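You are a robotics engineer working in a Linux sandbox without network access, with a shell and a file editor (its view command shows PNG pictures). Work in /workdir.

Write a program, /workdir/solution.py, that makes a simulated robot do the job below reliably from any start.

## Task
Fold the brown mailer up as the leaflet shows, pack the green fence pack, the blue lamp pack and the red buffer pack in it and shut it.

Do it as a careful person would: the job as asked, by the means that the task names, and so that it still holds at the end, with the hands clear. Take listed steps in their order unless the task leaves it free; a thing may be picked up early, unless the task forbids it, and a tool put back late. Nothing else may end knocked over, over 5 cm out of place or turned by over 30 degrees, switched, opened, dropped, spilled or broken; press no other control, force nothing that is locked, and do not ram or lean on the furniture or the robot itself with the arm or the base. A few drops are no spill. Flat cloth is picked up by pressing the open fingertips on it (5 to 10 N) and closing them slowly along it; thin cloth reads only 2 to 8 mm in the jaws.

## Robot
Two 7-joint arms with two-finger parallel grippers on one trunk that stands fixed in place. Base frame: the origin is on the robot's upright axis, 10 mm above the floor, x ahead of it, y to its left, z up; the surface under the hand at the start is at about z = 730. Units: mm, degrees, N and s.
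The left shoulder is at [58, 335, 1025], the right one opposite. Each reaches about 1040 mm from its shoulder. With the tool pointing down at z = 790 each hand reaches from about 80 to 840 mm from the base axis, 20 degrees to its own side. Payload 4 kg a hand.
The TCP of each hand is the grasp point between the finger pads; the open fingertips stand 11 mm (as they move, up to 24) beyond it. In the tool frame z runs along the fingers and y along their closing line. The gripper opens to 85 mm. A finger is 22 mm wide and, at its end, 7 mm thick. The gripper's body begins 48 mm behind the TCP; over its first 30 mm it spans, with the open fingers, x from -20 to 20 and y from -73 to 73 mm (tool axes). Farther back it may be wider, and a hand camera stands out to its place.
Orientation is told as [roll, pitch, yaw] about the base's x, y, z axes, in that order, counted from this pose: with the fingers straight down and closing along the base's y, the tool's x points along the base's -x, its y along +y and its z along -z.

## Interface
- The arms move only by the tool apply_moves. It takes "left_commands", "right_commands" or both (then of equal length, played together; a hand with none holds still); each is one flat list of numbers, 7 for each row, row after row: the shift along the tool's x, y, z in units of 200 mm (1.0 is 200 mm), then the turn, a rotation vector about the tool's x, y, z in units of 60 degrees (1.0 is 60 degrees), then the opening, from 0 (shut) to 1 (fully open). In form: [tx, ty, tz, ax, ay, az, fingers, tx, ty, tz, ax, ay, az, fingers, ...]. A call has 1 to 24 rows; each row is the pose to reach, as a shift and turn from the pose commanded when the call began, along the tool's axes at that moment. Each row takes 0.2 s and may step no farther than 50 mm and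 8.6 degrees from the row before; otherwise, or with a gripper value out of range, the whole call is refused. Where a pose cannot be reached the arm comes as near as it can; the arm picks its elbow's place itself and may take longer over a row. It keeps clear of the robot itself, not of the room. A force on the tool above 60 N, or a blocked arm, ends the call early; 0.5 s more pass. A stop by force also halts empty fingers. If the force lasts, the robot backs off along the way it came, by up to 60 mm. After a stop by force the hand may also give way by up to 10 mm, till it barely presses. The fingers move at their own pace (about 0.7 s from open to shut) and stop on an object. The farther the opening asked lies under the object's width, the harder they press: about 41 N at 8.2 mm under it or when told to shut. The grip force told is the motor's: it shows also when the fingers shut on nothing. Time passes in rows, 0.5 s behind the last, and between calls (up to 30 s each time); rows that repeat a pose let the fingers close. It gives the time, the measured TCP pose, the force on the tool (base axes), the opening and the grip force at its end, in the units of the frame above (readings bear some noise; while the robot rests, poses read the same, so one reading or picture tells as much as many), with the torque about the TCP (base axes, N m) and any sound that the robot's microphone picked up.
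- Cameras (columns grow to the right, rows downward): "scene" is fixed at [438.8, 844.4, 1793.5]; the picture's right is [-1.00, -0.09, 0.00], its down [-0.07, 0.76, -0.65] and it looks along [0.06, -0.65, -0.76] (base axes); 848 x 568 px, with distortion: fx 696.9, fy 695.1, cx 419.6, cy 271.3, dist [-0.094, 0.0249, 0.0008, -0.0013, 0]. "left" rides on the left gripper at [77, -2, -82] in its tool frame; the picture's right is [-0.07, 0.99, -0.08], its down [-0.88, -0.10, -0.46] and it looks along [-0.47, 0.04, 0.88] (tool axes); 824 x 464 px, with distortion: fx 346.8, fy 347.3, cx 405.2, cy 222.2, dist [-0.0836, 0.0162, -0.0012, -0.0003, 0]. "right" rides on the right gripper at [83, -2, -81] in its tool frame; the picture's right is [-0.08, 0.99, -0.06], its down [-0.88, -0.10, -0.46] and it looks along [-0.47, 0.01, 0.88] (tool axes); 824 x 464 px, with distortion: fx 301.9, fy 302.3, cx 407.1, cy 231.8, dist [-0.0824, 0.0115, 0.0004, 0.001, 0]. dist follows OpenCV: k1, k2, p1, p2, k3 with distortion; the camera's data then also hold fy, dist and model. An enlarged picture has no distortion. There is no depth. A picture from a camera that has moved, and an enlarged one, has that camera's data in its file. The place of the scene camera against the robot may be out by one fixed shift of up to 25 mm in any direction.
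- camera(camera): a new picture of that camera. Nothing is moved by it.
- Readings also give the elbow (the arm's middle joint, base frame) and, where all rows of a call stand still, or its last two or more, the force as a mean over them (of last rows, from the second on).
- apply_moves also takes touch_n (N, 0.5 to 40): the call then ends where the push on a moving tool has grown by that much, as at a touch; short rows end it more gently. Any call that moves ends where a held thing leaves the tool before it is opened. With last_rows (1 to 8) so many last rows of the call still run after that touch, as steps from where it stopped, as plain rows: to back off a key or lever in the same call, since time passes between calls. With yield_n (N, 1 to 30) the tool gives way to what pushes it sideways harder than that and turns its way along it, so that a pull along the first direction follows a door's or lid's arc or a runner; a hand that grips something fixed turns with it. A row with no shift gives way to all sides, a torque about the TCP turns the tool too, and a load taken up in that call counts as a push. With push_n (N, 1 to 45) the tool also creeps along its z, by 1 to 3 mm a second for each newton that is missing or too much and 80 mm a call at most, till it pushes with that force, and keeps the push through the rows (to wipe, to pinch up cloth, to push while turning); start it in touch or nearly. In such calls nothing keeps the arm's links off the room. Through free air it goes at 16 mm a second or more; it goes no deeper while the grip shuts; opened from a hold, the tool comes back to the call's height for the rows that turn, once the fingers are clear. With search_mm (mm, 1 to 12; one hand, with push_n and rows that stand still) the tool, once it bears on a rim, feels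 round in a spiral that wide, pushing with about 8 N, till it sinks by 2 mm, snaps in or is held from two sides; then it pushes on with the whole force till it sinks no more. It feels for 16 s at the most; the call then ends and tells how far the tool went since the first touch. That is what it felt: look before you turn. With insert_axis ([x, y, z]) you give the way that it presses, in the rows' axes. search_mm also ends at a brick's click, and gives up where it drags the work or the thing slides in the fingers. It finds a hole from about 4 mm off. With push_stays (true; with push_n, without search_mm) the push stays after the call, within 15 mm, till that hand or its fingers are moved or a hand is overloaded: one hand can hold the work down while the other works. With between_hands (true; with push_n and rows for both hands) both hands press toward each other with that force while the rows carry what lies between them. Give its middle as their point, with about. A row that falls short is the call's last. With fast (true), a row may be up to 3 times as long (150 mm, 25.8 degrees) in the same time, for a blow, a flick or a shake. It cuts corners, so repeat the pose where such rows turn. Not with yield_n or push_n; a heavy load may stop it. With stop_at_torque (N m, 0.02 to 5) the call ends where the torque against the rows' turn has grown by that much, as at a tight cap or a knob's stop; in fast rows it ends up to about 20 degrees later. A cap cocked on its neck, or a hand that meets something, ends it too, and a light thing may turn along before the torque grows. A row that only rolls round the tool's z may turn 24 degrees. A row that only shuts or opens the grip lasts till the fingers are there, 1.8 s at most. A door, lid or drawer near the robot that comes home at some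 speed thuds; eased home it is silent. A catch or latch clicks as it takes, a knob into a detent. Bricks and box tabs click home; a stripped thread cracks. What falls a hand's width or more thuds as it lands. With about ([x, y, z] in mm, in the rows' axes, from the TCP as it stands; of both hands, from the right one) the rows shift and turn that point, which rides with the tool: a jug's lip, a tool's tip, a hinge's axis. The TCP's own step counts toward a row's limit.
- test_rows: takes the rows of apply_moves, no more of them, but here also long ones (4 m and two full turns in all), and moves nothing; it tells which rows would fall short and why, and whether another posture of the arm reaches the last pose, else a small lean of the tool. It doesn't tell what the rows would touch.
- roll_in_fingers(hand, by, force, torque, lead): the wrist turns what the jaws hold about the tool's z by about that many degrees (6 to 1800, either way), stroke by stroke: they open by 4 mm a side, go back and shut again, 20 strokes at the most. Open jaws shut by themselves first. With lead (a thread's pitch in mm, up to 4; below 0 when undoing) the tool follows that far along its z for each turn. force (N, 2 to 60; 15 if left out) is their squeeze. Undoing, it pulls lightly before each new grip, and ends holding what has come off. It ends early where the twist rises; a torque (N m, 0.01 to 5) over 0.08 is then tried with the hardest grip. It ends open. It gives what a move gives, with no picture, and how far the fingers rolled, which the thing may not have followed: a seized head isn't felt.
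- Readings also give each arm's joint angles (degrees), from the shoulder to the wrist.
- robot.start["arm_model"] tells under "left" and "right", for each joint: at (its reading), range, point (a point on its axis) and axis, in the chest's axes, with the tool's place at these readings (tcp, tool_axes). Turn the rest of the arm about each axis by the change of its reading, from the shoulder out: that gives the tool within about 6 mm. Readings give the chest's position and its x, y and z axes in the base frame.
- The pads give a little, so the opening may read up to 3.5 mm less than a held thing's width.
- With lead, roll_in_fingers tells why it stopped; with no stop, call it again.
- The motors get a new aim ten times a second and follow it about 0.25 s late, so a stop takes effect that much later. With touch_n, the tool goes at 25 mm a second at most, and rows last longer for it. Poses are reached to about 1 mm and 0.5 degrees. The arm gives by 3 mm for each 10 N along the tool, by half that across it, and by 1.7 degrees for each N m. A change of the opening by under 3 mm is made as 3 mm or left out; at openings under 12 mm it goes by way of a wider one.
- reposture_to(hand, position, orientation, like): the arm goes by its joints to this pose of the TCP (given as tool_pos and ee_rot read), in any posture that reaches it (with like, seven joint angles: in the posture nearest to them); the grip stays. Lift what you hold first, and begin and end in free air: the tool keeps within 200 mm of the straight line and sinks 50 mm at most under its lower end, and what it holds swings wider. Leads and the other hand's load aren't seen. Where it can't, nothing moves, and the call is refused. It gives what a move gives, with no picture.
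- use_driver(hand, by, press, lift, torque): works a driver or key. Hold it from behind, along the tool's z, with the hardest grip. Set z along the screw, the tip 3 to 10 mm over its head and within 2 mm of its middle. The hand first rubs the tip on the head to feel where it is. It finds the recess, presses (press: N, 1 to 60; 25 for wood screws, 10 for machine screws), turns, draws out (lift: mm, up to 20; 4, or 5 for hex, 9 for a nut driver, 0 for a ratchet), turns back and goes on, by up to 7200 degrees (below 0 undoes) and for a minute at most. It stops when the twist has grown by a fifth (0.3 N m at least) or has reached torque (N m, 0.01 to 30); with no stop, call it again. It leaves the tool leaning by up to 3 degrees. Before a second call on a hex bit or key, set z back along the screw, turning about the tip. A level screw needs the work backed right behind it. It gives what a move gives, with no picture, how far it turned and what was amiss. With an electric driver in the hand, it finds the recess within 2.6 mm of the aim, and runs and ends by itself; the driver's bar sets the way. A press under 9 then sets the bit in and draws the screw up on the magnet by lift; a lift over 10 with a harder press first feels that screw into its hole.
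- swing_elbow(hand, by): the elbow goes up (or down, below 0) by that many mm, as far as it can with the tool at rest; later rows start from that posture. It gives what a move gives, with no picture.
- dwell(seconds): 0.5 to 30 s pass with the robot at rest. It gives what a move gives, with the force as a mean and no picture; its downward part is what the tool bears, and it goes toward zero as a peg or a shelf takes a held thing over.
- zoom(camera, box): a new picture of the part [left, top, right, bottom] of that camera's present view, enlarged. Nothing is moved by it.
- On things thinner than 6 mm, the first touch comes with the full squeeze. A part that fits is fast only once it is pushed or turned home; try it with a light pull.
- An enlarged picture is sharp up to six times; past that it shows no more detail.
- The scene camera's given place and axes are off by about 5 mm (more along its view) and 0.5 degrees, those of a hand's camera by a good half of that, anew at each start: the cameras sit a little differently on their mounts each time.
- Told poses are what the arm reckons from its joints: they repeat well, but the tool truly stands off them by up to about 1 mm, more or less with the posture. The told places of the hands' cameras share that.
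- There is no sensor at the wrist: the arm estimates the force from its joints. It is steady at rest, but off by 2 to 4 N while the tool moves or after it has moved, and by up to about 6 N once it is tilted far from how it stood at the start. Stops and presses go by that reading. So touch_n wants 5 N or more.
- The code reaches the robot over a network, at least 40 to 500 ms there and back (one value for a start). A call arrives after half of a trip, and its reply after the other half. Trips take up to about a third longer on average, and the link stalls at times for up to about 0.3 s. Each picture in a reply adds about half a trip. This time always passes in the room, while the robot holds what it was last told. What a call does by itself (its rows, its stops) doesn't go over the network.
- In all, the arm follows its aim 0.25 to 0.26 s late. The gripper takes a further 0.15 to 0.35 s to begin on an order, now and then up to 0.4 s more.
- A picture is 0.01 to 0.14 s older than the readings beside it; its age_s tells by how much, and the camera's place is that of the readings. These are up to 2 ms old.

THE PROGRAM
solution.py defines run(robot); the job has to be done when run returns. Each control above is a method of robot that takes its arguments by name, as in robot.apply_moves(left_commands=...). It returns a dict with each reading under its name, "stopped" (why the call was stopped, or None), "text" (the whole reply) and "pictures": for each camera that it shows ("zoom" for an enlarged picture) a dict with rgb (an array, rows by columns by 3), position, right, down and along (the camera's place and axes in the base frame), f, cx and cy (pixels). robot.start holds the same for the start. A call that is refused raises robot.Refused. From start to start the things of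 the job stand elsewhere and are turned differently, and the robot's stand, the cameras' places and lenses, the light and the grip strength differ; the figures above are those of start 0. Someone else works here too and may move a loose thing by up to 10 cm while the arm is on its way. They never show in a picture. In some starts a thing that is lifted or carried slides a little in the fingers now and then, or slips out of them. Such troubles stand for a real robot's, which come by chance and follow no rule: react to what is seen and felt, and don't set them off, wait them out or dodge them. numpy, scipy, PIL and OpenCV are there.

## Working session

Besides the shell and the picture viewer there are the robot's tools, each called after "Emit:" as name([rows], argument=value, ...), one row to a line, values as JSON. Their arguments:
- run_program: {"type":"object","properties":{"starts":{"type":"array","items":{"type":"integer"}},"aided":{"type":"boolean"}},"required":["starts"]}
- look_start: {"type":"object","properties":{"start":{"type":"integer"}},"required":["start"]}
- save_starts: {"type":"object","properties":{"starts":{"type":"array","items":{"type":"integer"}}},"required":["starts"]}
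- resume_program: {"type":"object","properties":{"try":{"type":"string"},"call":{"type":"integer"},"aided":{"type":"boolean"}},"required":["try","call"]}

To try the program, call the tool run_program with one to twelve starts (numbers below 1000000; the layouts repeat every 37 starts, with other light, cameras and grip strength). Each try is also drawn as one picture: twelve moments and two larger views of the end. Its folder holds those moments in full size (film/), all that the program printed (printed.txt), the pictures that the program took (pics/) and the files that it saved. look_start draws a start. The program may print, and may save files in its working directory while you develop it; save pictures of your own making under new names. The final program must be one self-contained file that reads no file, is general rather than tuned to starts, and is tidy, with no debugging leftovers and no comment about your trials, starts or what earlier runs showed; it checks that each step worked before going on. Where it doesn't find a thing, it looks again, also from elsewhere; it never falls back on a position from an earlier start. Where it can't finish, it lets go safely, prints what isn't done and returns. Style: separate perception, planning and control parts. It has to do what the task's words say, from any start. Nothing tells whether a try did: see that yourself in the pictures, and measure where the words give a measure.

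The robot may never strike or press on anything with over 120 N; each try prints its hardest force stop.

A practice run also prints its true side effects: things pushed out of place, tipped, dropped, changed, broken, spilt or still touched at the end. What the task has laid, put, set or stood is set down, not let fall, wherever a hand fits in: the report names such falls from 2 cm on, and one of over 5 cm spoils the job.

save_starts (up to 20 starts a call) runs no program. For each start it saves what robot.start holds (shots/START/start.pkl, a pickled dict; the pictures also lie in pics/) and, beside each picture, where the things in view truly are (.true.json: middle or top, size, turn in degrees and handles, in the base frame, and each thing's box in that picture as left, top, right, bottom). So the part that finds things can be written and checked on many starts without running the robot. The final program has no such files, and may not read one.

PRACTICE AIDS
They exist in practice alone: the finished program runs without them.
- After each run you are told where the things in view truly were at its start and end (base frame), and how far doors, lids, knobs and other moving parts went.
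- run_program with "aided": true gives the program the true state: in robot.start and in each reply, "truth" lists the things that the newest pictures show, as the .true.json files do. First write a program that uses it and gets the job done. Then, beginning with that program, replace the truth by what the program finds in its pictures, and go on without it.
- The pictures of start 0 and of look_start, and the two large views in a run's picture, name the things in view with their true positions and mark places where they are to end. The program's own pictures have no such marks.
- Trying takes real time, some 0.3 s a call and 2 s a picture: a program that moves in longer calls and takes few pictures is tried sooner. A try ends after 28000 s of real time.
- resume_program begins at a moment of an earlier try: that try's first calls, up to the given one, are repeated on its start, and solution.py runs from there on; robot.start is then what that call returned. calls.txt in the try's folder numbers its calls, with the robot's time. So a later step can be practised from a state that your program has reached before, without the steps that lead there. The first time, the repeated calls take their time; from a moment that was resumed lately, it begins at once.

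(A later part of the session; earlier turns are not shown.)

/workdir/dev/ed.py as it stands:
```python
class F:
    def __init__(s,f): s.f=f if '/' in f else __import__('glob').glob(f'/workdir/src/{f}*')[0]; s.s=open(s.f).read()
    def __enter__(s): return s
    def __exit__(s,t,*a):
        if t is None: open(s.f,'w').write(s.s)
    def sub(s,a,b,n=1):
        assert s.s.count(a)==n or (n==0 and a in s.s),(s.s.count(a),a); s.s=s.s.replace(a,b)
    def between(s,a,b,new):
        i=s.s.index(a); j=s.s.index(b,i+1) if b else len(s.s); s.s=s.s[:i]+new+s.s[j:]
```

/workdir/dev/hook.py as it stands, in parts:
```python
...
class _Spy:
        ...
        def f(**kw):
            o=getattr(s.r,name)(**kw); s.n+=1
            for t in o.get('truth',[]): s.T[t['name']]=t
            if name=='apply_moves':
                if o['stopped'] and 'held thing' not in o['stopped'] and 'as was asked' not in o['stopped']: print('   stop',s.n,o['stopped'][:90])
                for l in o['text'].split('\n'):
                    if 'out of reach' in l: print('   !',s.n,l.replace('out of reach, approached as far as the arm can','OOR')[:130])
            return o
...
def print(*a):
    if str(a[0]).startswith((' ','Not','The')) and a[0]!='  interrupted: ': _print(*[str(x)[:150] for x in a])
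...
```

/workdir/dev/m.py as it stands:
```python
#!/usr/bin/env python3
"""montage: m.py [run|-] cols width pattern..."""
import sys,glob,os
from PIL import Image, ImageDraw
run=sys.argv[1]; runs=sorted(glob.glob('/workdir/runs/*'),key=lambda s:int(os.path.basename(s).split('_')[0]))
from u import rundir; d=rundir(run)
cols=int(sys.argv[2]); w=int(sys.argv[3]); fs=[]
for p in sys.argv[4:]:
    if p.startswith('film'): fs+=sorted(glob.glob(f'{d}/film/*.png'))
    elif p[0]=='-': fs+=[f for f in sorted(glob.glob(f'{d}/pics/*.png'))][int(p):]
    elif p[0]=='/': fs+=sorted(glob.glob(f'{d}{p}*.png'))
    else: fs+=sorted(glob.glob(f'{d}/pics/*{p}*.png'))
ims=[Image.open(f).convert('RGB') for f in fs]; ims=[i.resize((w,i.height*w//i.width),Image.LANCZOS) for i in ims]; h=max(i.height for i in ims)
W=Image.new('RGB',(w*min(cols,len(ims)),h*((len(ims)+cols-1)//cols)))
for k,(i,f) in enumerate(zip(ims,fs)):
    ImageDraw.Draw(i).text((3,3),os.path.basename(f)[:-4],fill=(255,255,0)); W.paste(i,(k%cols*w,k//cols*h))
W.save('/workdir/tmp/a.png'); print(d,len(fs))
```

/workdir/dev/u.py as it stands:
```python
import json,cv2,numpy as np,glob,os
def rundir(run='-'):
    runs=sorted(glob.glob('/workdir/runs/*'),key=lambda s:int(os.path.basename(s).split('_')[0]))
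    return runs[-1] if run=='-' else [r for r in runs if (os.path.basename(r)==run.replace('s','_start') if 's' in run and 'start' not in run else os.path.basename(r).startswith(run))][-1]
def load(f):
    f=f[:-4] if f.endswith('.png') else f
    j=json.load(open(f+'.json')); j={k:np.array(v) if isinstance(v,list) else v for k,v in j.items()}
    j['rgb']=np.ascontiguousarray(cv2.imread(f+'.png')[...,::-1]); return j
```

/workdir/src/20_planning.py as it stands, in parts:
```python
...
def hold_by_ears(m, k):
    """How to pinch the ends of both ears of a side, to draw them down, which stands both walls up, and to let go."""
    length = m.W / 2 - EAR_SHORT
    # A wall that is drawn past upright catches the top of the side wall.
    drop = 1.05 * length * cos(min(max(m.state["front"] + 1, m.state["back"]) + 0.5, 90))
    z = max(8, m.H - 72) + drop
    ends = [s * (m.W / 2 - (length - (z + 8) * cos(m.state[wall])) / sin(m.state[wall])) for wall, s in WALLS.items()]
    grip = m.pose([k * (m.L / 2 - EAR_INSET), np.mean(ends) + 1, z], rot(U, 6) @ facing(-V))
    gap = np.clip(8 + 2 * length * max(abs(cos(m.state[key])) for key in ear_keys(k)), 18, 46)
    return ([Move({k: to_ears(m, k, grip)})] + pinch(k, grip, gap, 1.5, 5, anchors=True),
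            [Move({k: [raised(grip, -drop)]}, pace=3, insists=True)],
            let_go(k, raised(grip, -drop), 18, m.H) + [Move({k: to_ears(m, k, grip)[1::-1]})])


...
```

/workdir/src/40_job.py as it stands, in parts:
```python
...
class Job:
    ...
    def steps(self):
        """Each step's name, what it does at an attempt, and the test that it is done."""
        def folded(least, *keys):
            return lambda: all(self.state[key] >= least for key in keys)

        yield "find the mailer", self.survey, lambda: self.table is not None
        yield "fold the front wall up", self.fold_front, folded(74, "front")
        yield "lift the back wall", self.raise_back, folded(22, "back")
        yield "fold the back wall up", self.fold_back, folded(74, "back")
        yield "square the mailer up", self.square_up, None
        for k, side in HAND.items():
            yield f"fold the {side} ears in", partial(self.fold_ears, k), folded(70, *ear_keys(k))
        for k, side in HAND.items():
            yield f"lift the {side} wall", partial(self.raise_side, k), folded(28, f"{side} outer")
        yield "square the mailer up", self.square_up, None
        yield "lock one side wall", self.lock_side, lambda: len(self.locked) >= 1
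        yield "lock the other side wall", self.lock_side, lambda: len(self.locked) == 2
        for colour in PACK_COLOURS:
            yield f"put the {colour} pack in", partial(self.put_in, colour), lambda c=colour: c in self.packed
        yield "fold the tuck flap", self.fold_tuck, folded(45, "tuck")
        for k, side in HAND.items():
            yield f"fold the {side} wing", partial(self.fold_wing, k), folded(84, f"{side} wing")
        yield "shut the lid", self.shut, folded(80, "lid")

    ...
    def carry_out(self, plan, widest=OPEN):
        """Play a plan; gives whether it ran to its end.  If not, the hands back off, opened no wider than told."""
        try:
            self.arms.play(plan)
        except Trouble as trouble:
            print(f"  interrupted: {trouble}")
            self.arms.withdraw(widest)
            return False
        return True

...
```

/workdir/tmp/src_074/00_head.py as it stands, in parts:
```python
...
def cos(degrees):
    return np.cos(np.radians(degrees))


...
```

```bash
cd /workdir && cat > dev/tlock.py <<'E'
import sys,glob,re
for d in sorted(sum((glob.glob(f'/workdir/runs/{r}_*') for r in sys.argv[1:]),[])):
    t=open(d+'/trace.txt').read(); H=re.search(r'L=\d+ W=\d+ H=\d+',open(d+'/printed.txt').read())
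    if '== 10' not in t: continue
    cur={}; o=''; step=None; rolled=False; n=0; before=None
    for l in t.split('\n'):
        if l.startswith('=='):
            if step==10: break
            step=int(l.split()[1]); continue
        prev=dict(cur); cur.update({k:int(v) for k,v in re.findall(r' (\w+)=(-?\d+)',l)})
        if step==10:
            if before is None and max(cur.get('lo',0),cur.get('ro',0))>80: before=(cur['F'],cur['B']); s='l' if cur['lo']>80 else 'r'
            elif before and not rolled:
                n+=1
                if cur.get(s+'t',0)>40: rolled=True; o+=f" {before}->{prev['F']},{prev['B']} n{n} rolled F{cur['F']} B{cur['B']} top {cur[s+'t']} in {cur[s+'i']}"
    print(d.split('/')[-1],H and H.group(0),o,'end',cur[s+'t'])
E
python3 dev/tlock.py 063 064 073 074
```

```text
063_start0 L=217 W=132 H=76  (90, 87)->90,87 n1 rolled F90 B87 top 99 in 37 end 93
063_start3 L=215 W=121 H=74  (91, 90)->91,90 n1 rolled F91 B90 top 81 in 100 end 95
063_start4 L=209 W=136 H=68  (90, 75)->89,78 n5 rolled F89 B78 top 45 in 94 end 26
063_start5 L=214 W=132 H=81  (90, 88)->90,88 n1 rolled F90 B88 top 100 in 38 end 94
063_start6 L=227 W=136 H=77  (90, 88)->90,88 n1 rolled F90 B88 top 100 in 36 end 95
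064_start10 L=215 W=124 H=75  (81, 80)->89,89 n7 rolled F89 B89 top 100 in 37 end 95
064_start11 L=215 W=122 H=70  (82, 80)->90,89 n11 rolled F90 B89 top 99 in 35 end 94
064_start3 L=215 W=121 H=74  (81, 80)->89,88 n7 rolled F89 B88 top 100 in 36 end 94
064_start4 L=209 W=136 H=68  (83, 81)->90,88 n6 rolled F90 B88 top 99 in 38 end 94
064_start8 L=217 W=124 H=67  (83, 80)->91,88 n9 rolled F91 B88 top 71 in 70 end 90
064_start9 L=216 W=136 H=74  (83, 80)->90,87 n8 rolled F90 B87 top 99 in 40 end 94
073_start12 L=224 W=132 H=72  (81, 81)->90,89 n7 rolled F90 B89 top 99 in 38 end 95
073_start13 L=196 W=124 H=67  (83, 80)->92,90 n14 rolled F92 B90 top 68 in 72 end 84
073_start14 L=201 W=124 H=68  (83, 81)->90,88 n7 rolled F90 B88 top 99 in 35 end 92
073_start16 L=213 W=130 H=70  (82, 81)->91,90 n9 rolled F91 B90 top 99 in 40 end 93
073_start17 L=206 W=123 H=66  (82, 81)->90,88 n8 rolled F90 B88 top 99 in 35 end 94
074_start1 L=201 W=132 H=71  (83, 83)->90,89 n9 rolled F90 B89 top 99 in 39 end 94
074_start15 L=226 W=124 H=78  (82, 81)->90,89 n8 rolled F90 B89 top 99 in 39 end 95
074_start18 L=212 W=134 H=80  (81, 80)->89,87 n6 rolled F89 B87 top 100 in 39 end 94
074_start19 L=211 W=134 H=68  (83, 80)->91,89 n8 rolled F91 B89 top 72 in 68 end 93
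074_start2 L=225 W=134 H=79  (82, 81)->89,88 n6 rolled F89 B88 top 99 in 42 end 94
074_start7 L=214 W=128 H=78  (81, 80)->90,88 n7 rolled F90 B88 top 100 in 41 end 95
```

```bash
cd /workdir && cat > tmp/e.py <<'E'
exec(open('/workdir/dev/ed.py').read())
with F('20') as f:
    f.sub('''    drop = 1.05 * length * cos(min(max(m.state["front"] + 1, m.state["back"]) + 0.5, 90))
''','''    short_of_upright = np.interp(m.H, [66, 81], [2.2, 0.7])
    drop = 1.05 * length * cos(min(max(m.state["front"] + 1, m.state["back"]) + short_of_upright, 90))
''')
E
python3 tmp/e.py; dev/mk from=073s13:10,074s19:10,064s8:10 last=10 scene=0
```

```text
073_start13 call 175
074_start19 call 157
064_start8 call 171
```

Emit:
resume_program(try="073_start13", call=175, aided=true)

```text
start 13: the program ran to its end; ended at 459 s after 50 calls; force stops 0; side effects: none; picture: runs/077_start13/film.png
truly, at the start (base frame, mm): brown mailer middle [536.0, -72.0, 735.0], turned -105.0 degrees; green fence pack middle [547.0, 315.0, 742.0], turned -104.0 degrees; brown mailer inside top [540.0, -73.0, 736.0], turned -105.0 degrees; blue lamp pack middle [646.0, 261.0, 742.0], turned -70.0 degrees; red buffer pack middle [414.0, -382.0, 741.0], turned -137.0 degrees; brown mailer left inner wall middle [588.0, 127.0, 735.0], turned to 0.0 degrees (shut 90.0, open 0.0); brown mailer right outer wall middle [503.0, -199.0, 735.0], turned to 0.0 degrees (shut 90.0, open 0.0); brown mailer right wall top middle [493.0, -235.0, 735.0], turned to 0.0 degrees (shut 90.0, open 0.0); brown mailer left wall top middle [578.0, 92.0, 735.0], turned to 0.0 degrees (shut 90.0, open 0.0); brown mailer right inner wall middle [484.0, -270.0, 735.0], turned to 0.0 degrees (shut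 90.0, open 0.0); brown mailer right back ear middle [596.0, -214.0, 735.0], turned to 0.0 degrees (shut 90.0, open 0.0); brown mailer left front ear middle [475.0, 71.0, 735.0], turned to -0.0 degrees (shut 90.0, open 0.0); brown mailer right front ear middle [414.0, -167.0, 735.0], turned to -0.0 degrees (shut 90.0, open 0.0); brown mailer left outer wall middle [569.0, 56.0, 735.0], turned to 0.0 degrees (shut 90.0, open 0.0); brown mailer back wall middle [629.0, -96.0, 735.0], turned to -0.0 degrees (shut 90.0, open 0.0); brown mailer front wall middle [444.0, -48.0, 735.0], turned to 0.0 degrees (shut 90.0, open 0.0)
truly, at the end (base frame, mm): brown mailer middle [510.0, -26.0, 735.0], turned -89.0 degrees; green fence pack middle [547.0, 315.0, 742.0], turned -104.0 degrees; brown mailer inside top [514.0, -26.0, 736.0], turned -89.0 degrees; blue lamp pack middle [646.0, 261.0, 742.0], turned -70.0 degrees; red buffer pack middle [414.0, -382.0, 741.0], turned -137.0 degrees; brown mailer left lid wing middle [574.0, 87.0, 862.0], turned to 1.1 degrees (shut 90.0, open 0.0); brown mailer right lid wing middle [576.0, -136.0, 863.0], turned to 5.9 degrees (shut 90.0, open 0.0); brown mailer left inner wall middle [505.0, 161.0, 794.0], turned to 1.2 degrees (shut 90.0, open 0.0); brown mailer left wall top middle [506.0, 131.0, 773.0], turned to 1.1 degrees (shut 90.0, open 0.0); brown mailer tuck flap middle [579.0, -25.0, 953.0], turned to 0.3 degrees (shut 90.0, open 0.0); brown mailer right wall top middle [512.0, -121.0, 802.0], turned to 91.2 degrees (shut 90.0, open 0.0); brown mailer left outer wall middle [507.0, 100.0, 753.0], turned to 32.7 degrees (shut 90.0, open 0.0); brown mailer left back ear middle [543.0, 70.0, 768.0], turned to 89.0 degrees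 (shut 90.0, open 0.0); brown mailer left front ear middle [473.0, 68.0, 768.0], turned to 89.1 degrees (shut 90.0, open 0.0); brown mailer lid middle [577.0, -25.0, 862.0], turned to 0.5 degrees (shut 90.0, open 0.0); brown mailer right outer wall middle [512.0, -125.0, 769.0], turned to 89.6 degrees (shut 90.0, open 0.0)
truly, parts that move: brown mailer left inner wall turns from 90 (shut) to 0 (open) degrees: 0 at the start, -0.1 to 6.2 on the way, 1.2 at the end; brown mailer right outer wall turns from 90 (shut) to 0 (open) degrees: 0 at the start, 0 to 90.4 on the way, 89.6 at the end; brown mailer right wall top turns from 90 (shut) to 0 (open) degrees: 0 at the start, 0 to 99.1 on the way, 91.2 at the end; brown mailer left wall top turns from 90 (shut) to 0 (open) degrees: 0 at the start, 0 to 7 on the way, 1.1 at the end; brown mailer right inner wall turns from 90 (shut) to 0 (open) degrees: 0 at the start, 0 to 98.7 on the way, 88.2 at the end; brown mailer right back ear turns from 90 (shut) to 0 (open) degrees: 0 at the start, -6.6 to 152.1 on the way, 89.5 at the end; brown mailer left front ear turns from 90 (shut) to 0 (open) degrees: -0 at the start, -12.5 to 150.2 on the way, 89.1 at the end; brown mailer right front ear turns from 90 (shut) to 0 (open) degrees: -0 at the start, -12.5 to 150.7 on the way, 89.5 at the end
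 10a@190 B=80 ; 10a@225 F=89 B=88 ro=90 rt=91 ri~92 click;The mailer is folded, packed and shut.
```

Emit:
resume_program(try="074_start19", call=157, aided=true)

```text
start 19: the program ran to its end; ended at 442 s after 46 calls; force stops 0; side effects: none; picture: runs/078_start19/film.png
truly, at the start (base frame, mm): brown mailer middle [515.0, -13.0, 743.0], turned -103.0 degrees; green fence pack middle [534.0, -325.0, 749.0], turned 155.0 degrees; brown mailer inside top [519.0, -14.0, 744.0], turned -103.0 degrees; blue lamp pack middle [382.0, 306.0, 750.0], turned 89.0 degrees; red buffer pack middle [464.0, 337.0, 749.0], turned -88.0 degrees; brown mailer left inner wall middle [563.0, 195.0, 743.0], turned to 0.0 degrees (shut 90.0, open 0.0); brown mailer left front ear middle [448.0, 139.0, 743.0], turned to -0.0 degrees (shut 90.0, open 0.0); brown mailer left wall top middle [555.0, 160.0, 743.0], turned to 0.0 degrees (shut 90.0, open 0.0); brown mailer left outer wall middle [546.0, 123.0, 743.0], turned to 0.0 degrees (shut 90.0, open 0.0); blue plug middle [546.0, 464.0, 748.0], turned 102.0 degrees; brown mailer right outer wall middle [484.0, -149.0, 743.0], turned to 0.0 degrees (shut 90.0, open 0.0); brown mailer right wall top middle [475.0, -185.0, 743.0], turned to 0.0 degrees (shut 90.0, open 0.0); brown mailer right front ear middle [388.0, -119.0, 743.0], turned to -0.0 degrees (shut 90.0, open 0.0); brown mailer right inner wall middle [467.0, -220.0, 743.0], turned to 0.0 degrees (shut 90.0, open 0.0); brown mailer left back ear middle [641.0, 94.0, 743.0], turned to 0.0 degrees (shut 90.0, open 0.0); yellow plug middle [578.0, 486.0, 748.0], turned 103.0 degrees
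truly, at the end (base frame, mm): brown mailer middle [519.0, 7.0, 743.0], turned -91.0 degrees; green fence pack middle [534.0, -325.0, 749.0], turned 155.0 degrees; brown mailer inside top [524.0, 7.0, 744.0], turned -91.0 degrees; blue lamp pack middle [382.0, 306.0, 750.0], turned 89.0 degrees; red buffer pack middle [464.0, 337.0, 749.0], turned -88.0 degrees; brown mailer right lid wing middle [589.0, -114.0, 876.0], turned to 1.1 degrees (shut 90.0, open 0.0); brown mailer left lid wing middle [593.0, 125.0, 876.0], turned to 1.0 degrees (shut 90.0, open 0.0); brown mailer right inner wall middle [515.0, -185.0, 806.0], turned to 1.2 degrees (shut 90.0, open 0.0); brown mailer right wall top middle [516.0, -156.0, 784.0], turned to 1.1 degrees (shut 90.0, open 0.0); brown mailer tuck flap middle [595.0, 6.0, 971.0], turned to 0.2 degrees (shut 90.0, open 0.0); brown mailer left wall top middle [521.0, 110.0, 810.0], turned to 92.2 degrees (shut 90.0, open 0.0); brown mailer right outer wall middle [517.0, -126.0, 762.0], turned to 35.5 degrees (shut 90.0, open 0.0); brown mailer right back ear middle [556.0, -96.0, 776.0], turned to 90.2 degrees (shut 90.0, open 0.0); brown mailer left outer wall middle [521.0, 113.0, 777.0], turned to 89.6 degrees (shut 90.0, open 0.0); brown mailer right front ear middle [479.0, -94.0, 776.0], turned to 90.0 degrees (shut 90.0, open 0.0); brown mailer lid middle [591.0, 6.0, 876.0], turned to 0.5 degrees (shut 90.0, open 0.0)
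truly, parts that move: brown mailer left inner wall turns from 90 (shut) to 0 (open) degrees: 0 at the start, -0.1 to 98.9 on the way, 87.2 at the end; brown mailer left front ear turns from 90 (shut) to 0 (open) degrees: -0 at the start, -13.8 to 151.6 on the way, 89.6 at the end; brown mailer left wall top turns from 90 (shut) to 0 (open) degrees: 0 at the start, 0 to 97.4 on the way, 92.2 at the end; brown mailer left outer wall turns from 90 (shut) to 0 (open) degrees: 0 at the start, 0 to 90.4 on the way, 89.6 at the end; brown mailer right outer wall turns from 90 (shut) to 0 (open) degrees: 0 at the start, 0 to 79.5 on the way, 35.5 at the end; brown mailer right wall top turns from 90 (shut) to 0 (open) degrees: 0 at the start, -0.1 to 6.9 on the way, 1.1 at the end; brown mailer right front ear turns from 90 (shut) to 0 (open) degrees: -0 at the start, -13.8 to 152.7 on the way, 90 at the end; brown mailer right inner wall turns from 90 (shut) to 0 (open) degrees: 0 at the start, 0 to 6.3 on the way, 1.2 at the end
 10a@172 B=80 ; 10a@203 F=89 B=88 lo=90 lt=92 li~90 click;The mailer is folded, packed and shut.
```

```bash
cd /workdir && for r in $(ls runs | tail -2 | sed 's/_start/s/'); do dev/t $r 10 0 | grep -o '^[0-9]*\| [A-Za-z]*=[-0-9]*\|\[click.*' | tr -d '\n' | sed 's/[0-9]\{3\}\+ / /g' | cut -c1-700; echo; done
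```

```text
10 B=92 y=-31 B=83 x= B=80 lo=38 ri=4 rt=5 ro=86 lfe=91 lbe=91 lfe=93 lbe=93 F=85 B=82 lfe=95 lbe=95 F=87 B=84 F=88 B=86 y=-29 lfe=92 lbe=92 rt=99 ro=90 ri=39 y=-32 ri=99 lfe=89 rt=82 lbe=89[click, click] x= yaw=-85 ri=92 lo=36 rt=88 ri=89 lbe=90 rt=92 x= yaw=-88 B=88 y=-26 lbe=89 lo=33221222223

10 B=92 B=83 x= y=14 B=80 ro=38 li=4 lt=4 lo=86 rfe=92 rbe=92 F=85 B=82 F=86 B=84 F=88 B=85 y=12 rfe=91 rbe=91 lt=97 li=40 lo=90 lbe=90 li=99 lt=82[click, click] x= yaw=-95 li=93 lt=87 li=87 lt=93 x= yaw=-93 x= yaw=-91 B=88 y=7 ro=36199200201
```

```bash
cd /workdir && grep -oh "18[a-d]@[0-9]* lid[^ ]*" runs/06[34]*/printed.txt runs/07[34]*/printed.txt | cut -d' ' -f2 | tr '\n' ' '; dev/mk from=073s15:5 last=9 scene=0
```

```text
lid=91(+8) lid=91(+29) lid=91(+20) lid=91(+8) lid=91(+6) lid=91(+8) lid=42 lid=9 lid=67 lid=65 lid=65 lid=48 lid=91(+26) lid=91(+22) lid=91(+6) lid=91(+8) lid=91(+9) lid=91(+7) lid~98 lid~99 lid=91(+18) lid~114 lid~97 073_start15 call 86
```

Emit:
resume_program(try="073_start15", call=86, aided=true)

```text
start 15: the program ran to its end; ended at 385 s after 90 calls; force stops 0; side effects: none; picture: runs/079_start15/film.png
truly, at the start (base frame, mm): brown mailer middle [508.0, -9.0, 744.0], turned -111.0 degrees; green fence pack middle [467.0, -374.0, 751.0], turned 99.0 degrees; brown mailer inside top [512.0, -10.0, 746.0], turned -111.0 degrees; blue lamp pack middle [510.0, 301.0, 750.0], turned -112.0 degrees; red buffer pack middle [408.0, 262.0, 751.0], turned 72.0 degrees; brown mailer left front ear middle [465.0, 155.0, 744.0], turned to -0.0 degrees (shut 90.0, open 0.0); brown mailer left wall top middle [578.0, 172.0, 744.0], turned to 0.0 degrees (shut 90.0, open 0.0); brown mailer left outer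 wall middle [563.0, 133.0, 744.0], turned to 0.0 degrees (shut 90.0, open 0.0); brown mailer left inner wall middle [592.0, 211.0, 744.0], turned to 0.0 degrees (shut 90.0, open 0.0); brown mailer right outer wall middle [454.0, -151.0, 744.0], turned to -0.0 degrees (shut 90.0, open 0.0); brown mailer right wall top middle [439.0, -190.0, 744.0], turned to 0.0 degrees (shut 90.0, open 0.0); brown mailer right front ear middle [366.0, -102.0, 744.0], turned to -0.0 degrees (shut 90.0, open 0.0); brown mailer right inner wall middle [424.0, -229.0, 744.0], turned to 0.0 degrees (shut 90.0, open 0.0); brown mailer left back ear middle [650.0, 84.0, 744.0], turned to 0.0 degrees (shut 90.0, open 0.0); brown mailer right back ear middle [552.0, -173.0, 744.0], turned to 0.0 degrees (shut 90.0, open 0.0); brown mailer front wall middle [414.0, 27.0, 744.0], turned to 0.0 degrees (shut 90.0, open 0.0)
truly, at the end (base frame, mm): brown mailer middle [507.0, -5.0, 744.0], turned -90.0 degrees; green fence pack middle [467.0, -374.0, 751.0], turned 99.0 degrees; brown mailer inside top [511.0, -5.0, 746.0], turned -90.0 degrees; blue lamp pack middle [510.0, 301.0, 750.0], turned -112.0 degrees; red buffer pack middle [408.0, 262.0, 751.0], turned 72.0 degrees; brown mailer right inner wall middle [506.0, -210.0, 825.0], turned to 1.3 degrees (shut 90.0, open 0.0); brown mailer left inner wall middle [508.0, 201.0, 824.0], turned to 1.3 degrees (shut 90.0, open 0.0); brown mailer right lid wing middle [606.0, -136.0, 877.0], turned to 9.7 degrees (shut 90.0, open 0.0); brown mailer left lid wing middle [611.0, 126.0, 876.0], turned to 1.1 degrees (shut 90.0, open 0.0); brown mailer right wall top middle [506.0, -180.0, 796.0], turned to 1.2 degrees (shut 90.0, open 0.0);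 brown mailer left wall top middle [507.0, 170.0, 796.0], turned to 1.2 degrees (shut 90.0, open 0.0); brown mailer right back ear middle [553.0, -116.0, 788.0], turned to 88.0 degrees (shut 90.0, open 0.0); brown mailer left back ear middle [554.0, 105.0, 788.0], turned to 88.8 degrees (shut 90.0, open 0.0); brown mailer right outer wall middle [506.0, -147.0, 769.0], turned to 40.2 degrees (shut 90.0, open 0.0); brown mailer left outer wall middle [507.0, 138.0, 769.0], turned to 39.7 degrees (shut 90.0, open 0.0); brown mailer left front ear middle [467.0, 106.0, 785.0], turned to 87.8 degrees (shut 90.0, open 0.0)
truly, parts that move: brown mailer left front ear turns from 90 (shut) to 0 (open) degrees: -0 at the start, -13.5 to 148.3 on the way, 87.8 at the end; brown mailer left wall top turns from 90 (shut) to 0 (open) degrees: 0 at the start, 0 to 7.1 on the way, 1.2 at the end; brown mailer left outer wall turns from 90 (shut) to 0 (open) degrees: 0 at the start, 0 to 78.4 on the way, 39.7 at the end; brown mailer left inner wall turns from 90 (shut) to 0 (open) degrees: 0 at the start, -0.2 to 6.5 on the way, 1.3 at the end; brown mailer right outer wall turns from 90 (shut) to 0 (open) degrees: -0 at the start, -0.1 to 78.5 on the way, 40.2 at the end; brown mailer right wall top turns from 90 (shut) to 0 (open) degrees: 0 at the start, 0 to 7.1 on the way, 1.2 at the end; brown mailer right front ear turns from 90 (shut) to 0 (open) degrees: -0 at the start, -13.5 to 151.8 on the way, 89.9 at the end; brown mailer right inner wall turns from 90 (shut) to 0 (open) degrees: 0 at the start, 0 to 6.5 on the way, 1.3 at the end
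 5a@104 F=78 B=73 lfe=88 lbe=89 ; 6a@121 rfe=90 rbe=88 ; 7a@139 F=83 lo=40 ; 8a@157 ro~42 ; 9a@163 ; 9a@176 x=507 y=-5 yaw=-90 ;The mailer is folded, packed and shut.
```

```bash
cd /workdir && cat > tmp/e.py <<'E'
exec(open('/workdir/dev/ed.py').read())
with F('40') as f:
    f.sub('folded(80, "lid")','folded(86, "lid")')
    f.sub('''            except Trouble as trouble:
                print(f"  interrupted: {trouble}")
            if done is None''','''            except (Trouble, ValueError, cv2.error) as trouble:   # the last two: a picture that nothing can be fitted to
                print(f"  interrupted: {trouble}")
            if done is None''')
E
python3 tmp/e.py; dev/mk last=4 scene=0 place=437,425,-100,-45/537,490,110,-127/404,410,-40,-135
```

```text
(no output)
```

Emit:
run_program(starts=[55,44,42], aided=true)

```text
start 55: the program ran to its end; ended at 267 s after 116 calls; force stops 0; side effects: none; picture: runs/080_start55/film.png
truly, at the start (base frame, mm): brown mailer middle [437.0, -91.0, 749.0], turned -95.0 degrees; green fence pack middle [337.0, 229.0, 756.0], turned -86.0 degrees; brown mailer inside top [441.0, -91.0, 751.0], turned -95.0 degrees; blue lamp pack middle [434.0, -432.0, 756.0], turned -85.0 degrees; red buffer pack middle [431.0, 244.0, 756.0], turned -56.0 degrees; brown mailer right back ear middle [531.0, -232.0, 749.0], turned to 0.0 degrees (shut 90.0, open 0.0); brown mailer right outer wall middle [425.0, -237.0, 749.0], turned to 0.0 degrees (shut 90.0, open 0.0); brown mailer right wall top middle [422.0, -280.0, 749.0], turned to 0.0 degrees (shut 90.0, open 0.0); brown mailer right inner wall middle [418.0, -322.0, 749.0], turned to 0.0 degrees (shut 90.0, open 0.0); brown mailer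 back wall middle [544.0, -100.0, 749.0], turned to -0.0 degrees (shut 90.0, open 0.0); brown mailer right lid wing middle [639.0, -233.0, 749.0], turned to 0.0 degrees (shut 90.0, open 0.0); brown mailer left inner wall middle [456.0, 140.0, 749.0], turned to 0.0 degrees (shut 90.0, open 0.0); brown mailer right front ear middle [321.0, -215.0, 749.0], turned to -0.0 degrees (shut 90.0, open 0.0); brown mailer left wall top middle [452.0, 98.0, 749.0], turned to 0.0 degrees (shut 90.0, open 0.0); brown mailer lid middle [649.0, -108.0, 749.0], turned to 0.0 degrees (shut 90.0, open 0.0); red plug middle [579.0, 357.0, 754.0], turned 154.0 degrees
truly, at the end (base frame, mm): brown mailer middle [568.0, -105.0, 749.0], turned -90.0 degrees; green fence pack middle [337.0, 229.0, 756.0], turned -86.0 degrees; brown mailer inside top [573.0, -105.0, 751.0], turned -90.0 degrees; blue lamp pack middle [434.0, -432.0, 756.0], turned -85.0 degrees; red buffer pack middle [431.0, 244.0, 756.0], turned -56.0 degrees; brown mailer right front ear middle [493.0, -237.0, 787.0], turned to -6.6 degrees (shut 90.0, open 0.0); brown mailer left front ear middle [493.0, 28.0, 787.0], turned to -6.6 degrees (shut 90.0, open 0.0); brown mailer right lid wing middle [670.0, -230.0, 891.0], turned to 1.1 degrees (shut 90.0, open 0.0); brown mailer left lid wing middle [670.0, 21.0, 891.0], turned to 1.1 degrees (shut 90.0, open 0.0); brown mailer right inner wall middle [568.0, -337.0, 749.0], turned to -0.1 degrees (shut 90.0, open 0.0); brown mailer left inner wall middle [568.0, 128.0, 749.0], turned to 0.0 degrees (shut 90.0, open 0.0); brown mailer right wall top middle [568.0, -294.0, 749.0], turned to 0.1 degrees (shut 90.0, open 0.0); brown mailer left wall top middle [568.0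, 85.0, 749.0], turned to 0.0 degrees (shut 90.0, open 0.0); brown mailer right outer wall middle [568.0, -251.0, 749.0], turned to 0.1 degrees (shut 90.0, open 0.0); brown mailer left outer wall middle [568.0, 42.0, 749.0], turned to 0.1 degrees (shut 90.0, open 0.0); brown mailer right back ear middle [645.0, -238.0, 786.0], turned to -0.8 degrees (shut 90.0, open 0.0)
truly, parts that move: brown mailer right back ear turns from 90 (shut) to 0 (open) degrees: 0 at the start, -9.1 to 0.1 on the way, -0.8 at the end; brown mailer right outer wall turns from 90 (shut) to 0 (open) degrees: 0 at the start, 0 to 3.8 on the way, 0.1 at the end; brown mailer right wall top turns from 90 (shut) to 0 (open) degrees: 0 at the start, 0 to 1.7 on the way, 0.1 at the end; brown mailer right inner wall turns from 90 (shut) to 0 (open) degrees: 0 at the start, -0.1 to 1.1 on the way, -0.1 at the end; brown mailer back wall turns from 90 (shut) to 0 (open) degrees: -0 at the start, -0 to 140.4 on the way, 75.8 at the end; brown mailer right lid wing turns from 90 (shut) to 0 (open) degrees: 0 at the start, 0 to 1.3 on the way, 1.1 at the end; brown mailer left inner wall turns from 90 (shut) to 0 (open) degrees: 0 at the start, 0 to 0 on the way, 0 at the end; brown mailer right front ear turns from 90 (shut) to 0 (open) degrees: -0 at the start, -18.1 to -0 on the way, -6.6 at the end
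x=437 y=-91 yaw=-95 L=212 W=134 H=80 [0.2 0.3 0.4 0.3 0.4 0.5]
 1a@42 F=85 ; 2a@55 x=426 y=-101 yaw=-45 ; 2a@80 B=46 lid=0 lw=1 rw~2 ;   ! 88 left hand OOR: row 16 (row 16: joint 4 at its end (1 is at the shoulder); short by 29.0 mm and 0.0 degrees)
  interrupted: the left hand fell short
   ! 91 left hand OOR: row 15 (row 15: joint 3, 7 at its end (1 is at the shoulder); short by 4.0 mm and 6.0 degrees)
 3a@93 B=79 lid=1 ;   ! 94 left hand OOR: row 3 (row 3: joint 6, 7 at its end (1 is at the shoulder); short by 32.0 mm and 6.0 degrees)
 4a@102 ; 4a@116 F=83(-4) B=76 x=568 y=-105 yaw=-90 ;The mailer is folded, packed and shut.

start 44: the program ran to its end; ended at 230 s after 107 calls; force stops 0; side effects: none; picture: runs/080_start44/film.png
truly, at the start (base frame, mm): brown mailer middle [537.0, 90.0, 745.0], turned -95.0 degrees; green fence pack middle [451.0, -294.0, 751.0], turned -107.0 degrees; brown mailer inside top [541.0, 90.0, 746.0], turned -95.0 degrees; blue lamp pack middle [543.0, 454.0, 751.0], turned -61.0 degrees; red buffer pack middle [421.0, 430.0, 751.0], turned -81.0 degrees; brown mailer right wall top middle [521.0, -98.0, 745.0], turned to 0.0 degrees (shut 90.0, open 0.0); brown mailer right inner wall middle [517.0, -140.0, 745.0], turned to 0.0 degrees (shut 90.0, open 0.0); brown mailer right outer wall middle [524.0, -56.0, 745.0], turned to 0.0 degrees (shut 90.0, open 0.0); brown mailer left inner wall middle [558.0, 320.0, 745.0], turned to 0.0 degrees (shut 90.0, open 0.0); blue plug middle [581.0, 496.0, 750.0], turned 66.0 degrees; brown mailer right back ear middle [627.0, -51.0, 745.0], turned to 0.0 degrees (shut 90.0, open 0.0); brown mailer left wall top middle [554.0, 278.0, 745.0], turned to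 0.0 degrees (shut 90.0, open 0.0); brown mailer right front ear middle [425.0, -33.0, 745.0], turned to -0.0 degrees (shut 90.0, open 0.0); brown mailer left outer wall middle [550.0, 236.0, 745.0], turned to 0.0 degrees (shut 90.0, open 0.0); yellow plug middle [656.0, 540.0, 750.0], turned 132.0 degrees; red plug middle [694.0, 497.0, 750.0], turned -119.0 degrees
truly, at the end (base frame, mm): brown mailer middle [508.0, 71.0, 745.0], turned -90.0 degrees; green fence pack middle [451.0, -294.0, 751.0], turned -107.0 degrees; brown mailer inside top [512.0, 71.0, 746.0], turned -90.0 degrees; blue lamp pack middle [543.0, 454.0, 751.0], turned -61.0 degrees; red buffer pack middle [421.0, 430.0, 751.0], turned -81.0 degrees; brown mailer right lid wing middle [597.0, -55.0, 883.0], turned to 7.4 degrees (shut 90.0, open 0.0); brown mailer left lid wing middle [601.0, 196.0, 882.0], turned to 1.1 degrees (shut 90.0, open 0.0); brown mailer tuck flap middle [621.0, 70.0, 977.0], turned to 0.1 degrees (shut 90.0, open 0.0); brown mailer right front ear middle [434.0, -61.0, 781.0], turned to -6.1 degrees (shut 90.0, open 0.0); brown mailer right back ear middle [579.0, -62.0, 781.0], turned to -0.8 degrees (shut 90.0, open 0.0); brown mailer lid middle [601.0, 70.0, 882.0], turned to 1.0 degrees (shut 90.0, open 0.0); brown mailer right wall top middle [507.0, -118.0, 745.0], turned to 0.0 degrees (shut 90.0, open 0.0); brown mailer right outer wall middle [507.0, -76.0, 745.0], turned to 0.2 degrees (shut 90.0, open 0.0); brown mailer right inner wall middle [506.0, -160.0, 745.0], turned to -0.0 degrees (shut 90.0, open 0.0); brown mailer left inner wall middle [509.0, 302.0, 745.0], turned to -0.1 degrees (shut 90.0, open 0.0); brown mailer left front ear middle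 [435.0, 204.0, 781.0], turned to -6.1 degrees (shut 90.0, open 0.0)
truly, parts that move: brown mailer right wall top turns from 90 (shut) to 0 (open) degrees: 0 at the start, 0 to 0 on the way, 0 at the end; brown mailer right inner wall turns from 90 (shut) to 0 (open) degrees: 0 at the start, 0 to 0 on the way, -0 at the end; brown mailer right outer wall turns from 90 (shut) to 0 (open) degrees: 0 at the start, 0 to 0.4 on the way, 0.2 at the end; brown mailer left inner wall turns from 90 (shut) to 0 (open) degrees: 0 at the start, -0.1 to 1.2 on the way, -0.1 at the end; brown mailer right back ear turns from 90 (shut) to 0 (open) degrees: 0 at the start, -9.1 to 0 on the way, -0.8 at the end; brown mailer left wall top turns from 90 (shut) to 0 (open) degrees: 0 at the start, 0 to 1.6 on the way, 0.1 at the end; brown mailer right front ear turns from 90 (shut) to 0 (open) degrees: -0 at the start, -17.6 to -0 on the way, -6.1 at the end; brown mailer left outer wall turns from 90 (shut) to 0 (open) degrees: 0 at the start, 0 to 3.6 on the way, 0 at the end
x=537 y=91 yaw=-95 L=214 W=128 H=78 [ 0.5  0.9  0.3 -0.2  0.2  0.7]
 1a@42 F=85 ; 2a@54 x=489 y=109 yaw=-127 ; 2a@77 B=45 lid=1 lw~2 rw=8 ; 3a@89 B=80 lid=1 ; 4a@95 ; 4a@107 B=77 x=508 y=71 yaw=-90 ;The mailer is folded, packed and shut.

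start 42: the program ran to its end; ended at 328 s after 176 calls; force stops 0; side effects: none; picture: runs/080_start42/film.png
truly, at the start (base frame, mm): brown mailer middle [404.0, -86.0, 732.0], turned -95.0 degrees; green fence pack middle [350.0, -455.0, 740.0], turned -73.0 degrees; brown mailer inside top [408.0, -86.0, 734.0], turned -95.0 degrees; blue lamp pack middle [286.0, 231.0, 739.0], turned -61.0 degrees; red buffer pack middle [393.0, 264.0, 739.0], turned -80.0 degrees; brown mailer left inner wall middle [426.0, 147.0, 732.0], turned to 0.0 degrees (shut 90.0, open 0.0); brown mailer left wall top middle [422.0, 104.0, 732.0], turned to 0.0 degrees (shut 90.0, open 0.0); blue plug middle [447.0, 350.0, 737.0], turned 66.0 degrees; red plug middle [539.0, 376.0, 737.0], turned -175.0 degrees; brown mailer left outer wall middle [418.0, 61.0, 732.0], turned to 0.0 degrees (shut 90.0, open 0.0); brown mailer left back ear middle [521.0, 37.0, 732.0], turned to 0.0 degrees (shut 90.0, open 0.0); yellow plug middle [497.0, 419.0, 737.0], turned 163.0 degrees; green plug middle [581.0, 407.0, 737.0], turned 70.0 degrees; brown mailer right back ear middle [496.0, -229.0, 732.0], turned to 0.0 degrees (shut 90.0, open 0.0); brown mailer left lid wing middle [627.0, 20.0, 732.0], turned to 0.0 degrees (shut 90.0, open 0.0); brown mailer right outer wall middle [390.0, -233.0, 732.0], turned to 0.0 degrees (shut 90.0, open 0.0)
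truly, at the end (base frame, mm): brown mailer middle [327.0, 63.0, 770.0], turned -129.0 degrees; green fence pack middle [350.0, -455.0, 740.0], turned -73.0 degrees; brown mailer inside top [331.0, 61.0, 769.0], turned -129.0 degrees; blue lamp pack middle [286.0, 231.0, 739.0], turned -61.0 degrees; red buffer pack middle [393.0, 264.0, 739.0], turned -79.0 degrees; brown mailer left front ear middle [380.0, 193.0, 843.0], turned to -6.6 degrees (shut 90.0, open 0.0); brown mailer right front ear middle [212.0, -14.0, 843.0], turned to -6.6 degrees (shut 90.0, open 0.0); brown mailer right lid wing middle [406.0, -157.0, 755.0], turned to -32.6 degrees (shut 90.0, open 0.0); brown mailer right back ear middle [315.0, -99.0, 743.0], turned to 0.6 degrees (shut 90.0, open 0.0); brown mailer front wall middle [298.0, 87.0, 843.0], turned to 82.4 degrees (shut 90.0, open 0.0); brown mailer right wall top middle [207.0, -85.0, 770.0], turned to 0.6 degrees (shut 90.0, open 0.0); brown mailer right outer wall middle [234.0, -51.0, 770.0], turned to -0.0 degrees (shut 90.0, open 0.0); brown mailer left wall top middle [448.0, 211.0, 771.0], turned to -0.6 degrees (shut 90.0, open 0.0); brown mailer left outer wall middle [421.0, 178.0, 770.0], turned to 0.6 degrees (shut 90.0, open 0.0); brown mailer right inner wall middle [180.0, -119.0, 771.0], turned to 0.7 degrees (shut 90.0, open 0.0); brown mailer left inner wall middle [475.0, 245.0, 770.0], turned to -0.6 degrees (shut 90.0, open 0.0)
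truly, parts that move: brown mailer left inner wall turns from 90 (shut) to 0 (open) degrees: 0 at the start, -4.7 to 9.1 on the way, -0.6 at the end; brown mailer left wall top turns from 90 (shut) to 0 (open) degrees: 0 at the start, -9.8 to 1.4 on the way, -0.6 at the end; brown mailer left outer wall turns from 90 (shut) to 0 (open) degrees: 0 at the start, -2.2 to 3.5 on the way, 0.6 at the end; brown mailer left back ear turns from 90 (shut) to 0 (open) degrees: 0 at the start, 0 to 0.1 on the way, -0 at the end; brown mailer right back ear turns from 90 (shut) to 0 (open) degrees: 0 at the start, 0 to 0.6 on the way, 0.6 at the end; brown mailer left lid wing turns from 90 (shut) to 0 (open) degrees: 0 at the start, 0 to 1.3 on the way, 1 at the end; brown mailer right outer wall turns from 90 (shut) to 0 (open) degrees: 0 at the start, 0 to 0.5 on the way, -0 at the end; brown mailer right lid wing turns from 90 (shut) to 0 (open) degrees: 0 at the start, -86.2 to 13.6 on the way, -32.6 at the end
x=404 y=-87 yaw=-96 L=213 W=132 H=80 [-0.  -0.5  0.4 -0.6 -0.7  0.2]
 1a@42 F=85 ; 2a@55 F=83 x=412 y=-40 yaw=-135 ; 2a@80 B=46 lid=0 lw~1 rw=1 ;   ! 86 right hand OOR: row 6 (row 6: joint 4 at its end (1 is at the shoulder); short by 24.0 mm and 0.0 degrees)
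  interrupted: the right hand fell short
   ! 89 right hand OOR: row 15 (row 15: joint 3, 6, 7 at its end (1 is at the shoulder); short by 5.0 mm and 6.0 degrees)
 3a@106 B~1 lid~-1 x=408(-10) y=-6(+10) ;  interrupted: the mailer does not look as it should
   ! 110 right hand OOR: row 19 (row 19: joint 4 at its end (1 is at the shoulder); short by 17.0 mm and 2.0 degrees)
  interrupted: the right hand fell short
   ! 113 right hand OOR: row 8 (row 8: joint 4, 5 at its end (1 is at the shoulder); short by 15.0 mm and 0.0 degrees)
   ! 114 right hand OOR: row 14 (row 14: joint 3, 7 at its end (1 is at the shoulder); short by 2.0 mm and 3.0 degrees)
 3b@131 F=82(+15) B~1 lid~-1 x=420(-12) y=-20(+8) ;  interrupted: the mailer does not look as it should
   ! 135 right hand OOR: row 10 (row 10: joint 4 at its end (1 is at the shoulder); short by 22.0 mm and 0.0 degrees)
  interrupted: the right hand fell short
   ! 139 right hand OOR: row 15 (row 15: joint 3, 6, 7 at its end (1 is at the shoulder); short by 10.0 mm and 10.0 degrees)
 3c@156 F=82(+9) B~15 lid=0 x=327(-9) y=63(+6) ;  interrupted: the mailer does not look as it should
   ! 159 right hand OOR: row 3 (row 3: joint 4 at its end (1 is at the shoulder); short by 20.0 mm and 1.0 degrees)
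  interrupted: the right hand fell short
 3d@176 F=82(+9) B~16 lid=0 x=327(-9) y=63(+6) ;  interrupted: the mailer does not look as it should
Not done: fold the back wall up, square the mailer up
```

```bash
cd /workdir && dev/t 080s42 3 0 | head -12; python3 dev/m.py 080s42 4 400 film >/dev/null
```

```text
3 fold the back wall up 0
83  L[-205,0,23]g85.0f[0,-2,0]
84  L[-205,0,10]g85.0f[-1,0,23]
86  L[-205,0,10]g85.0f[-1,0,23] R[63,97,205]g0.0f[-1,0,0] B=83 lid=4
87  L[-243,-38,84]g85.0f[-2,-3,-2] R[63,98,205]g0.0f[-1,0,0] B=72 x=398 y=2
88  L[-243,-38,84]g85.0f[-1,-3,-2] R[117,98,282]g0.0f[-1,-2,0] x=407 y=-4
89  y=-6
92 
95 
98 
101 
104 
```

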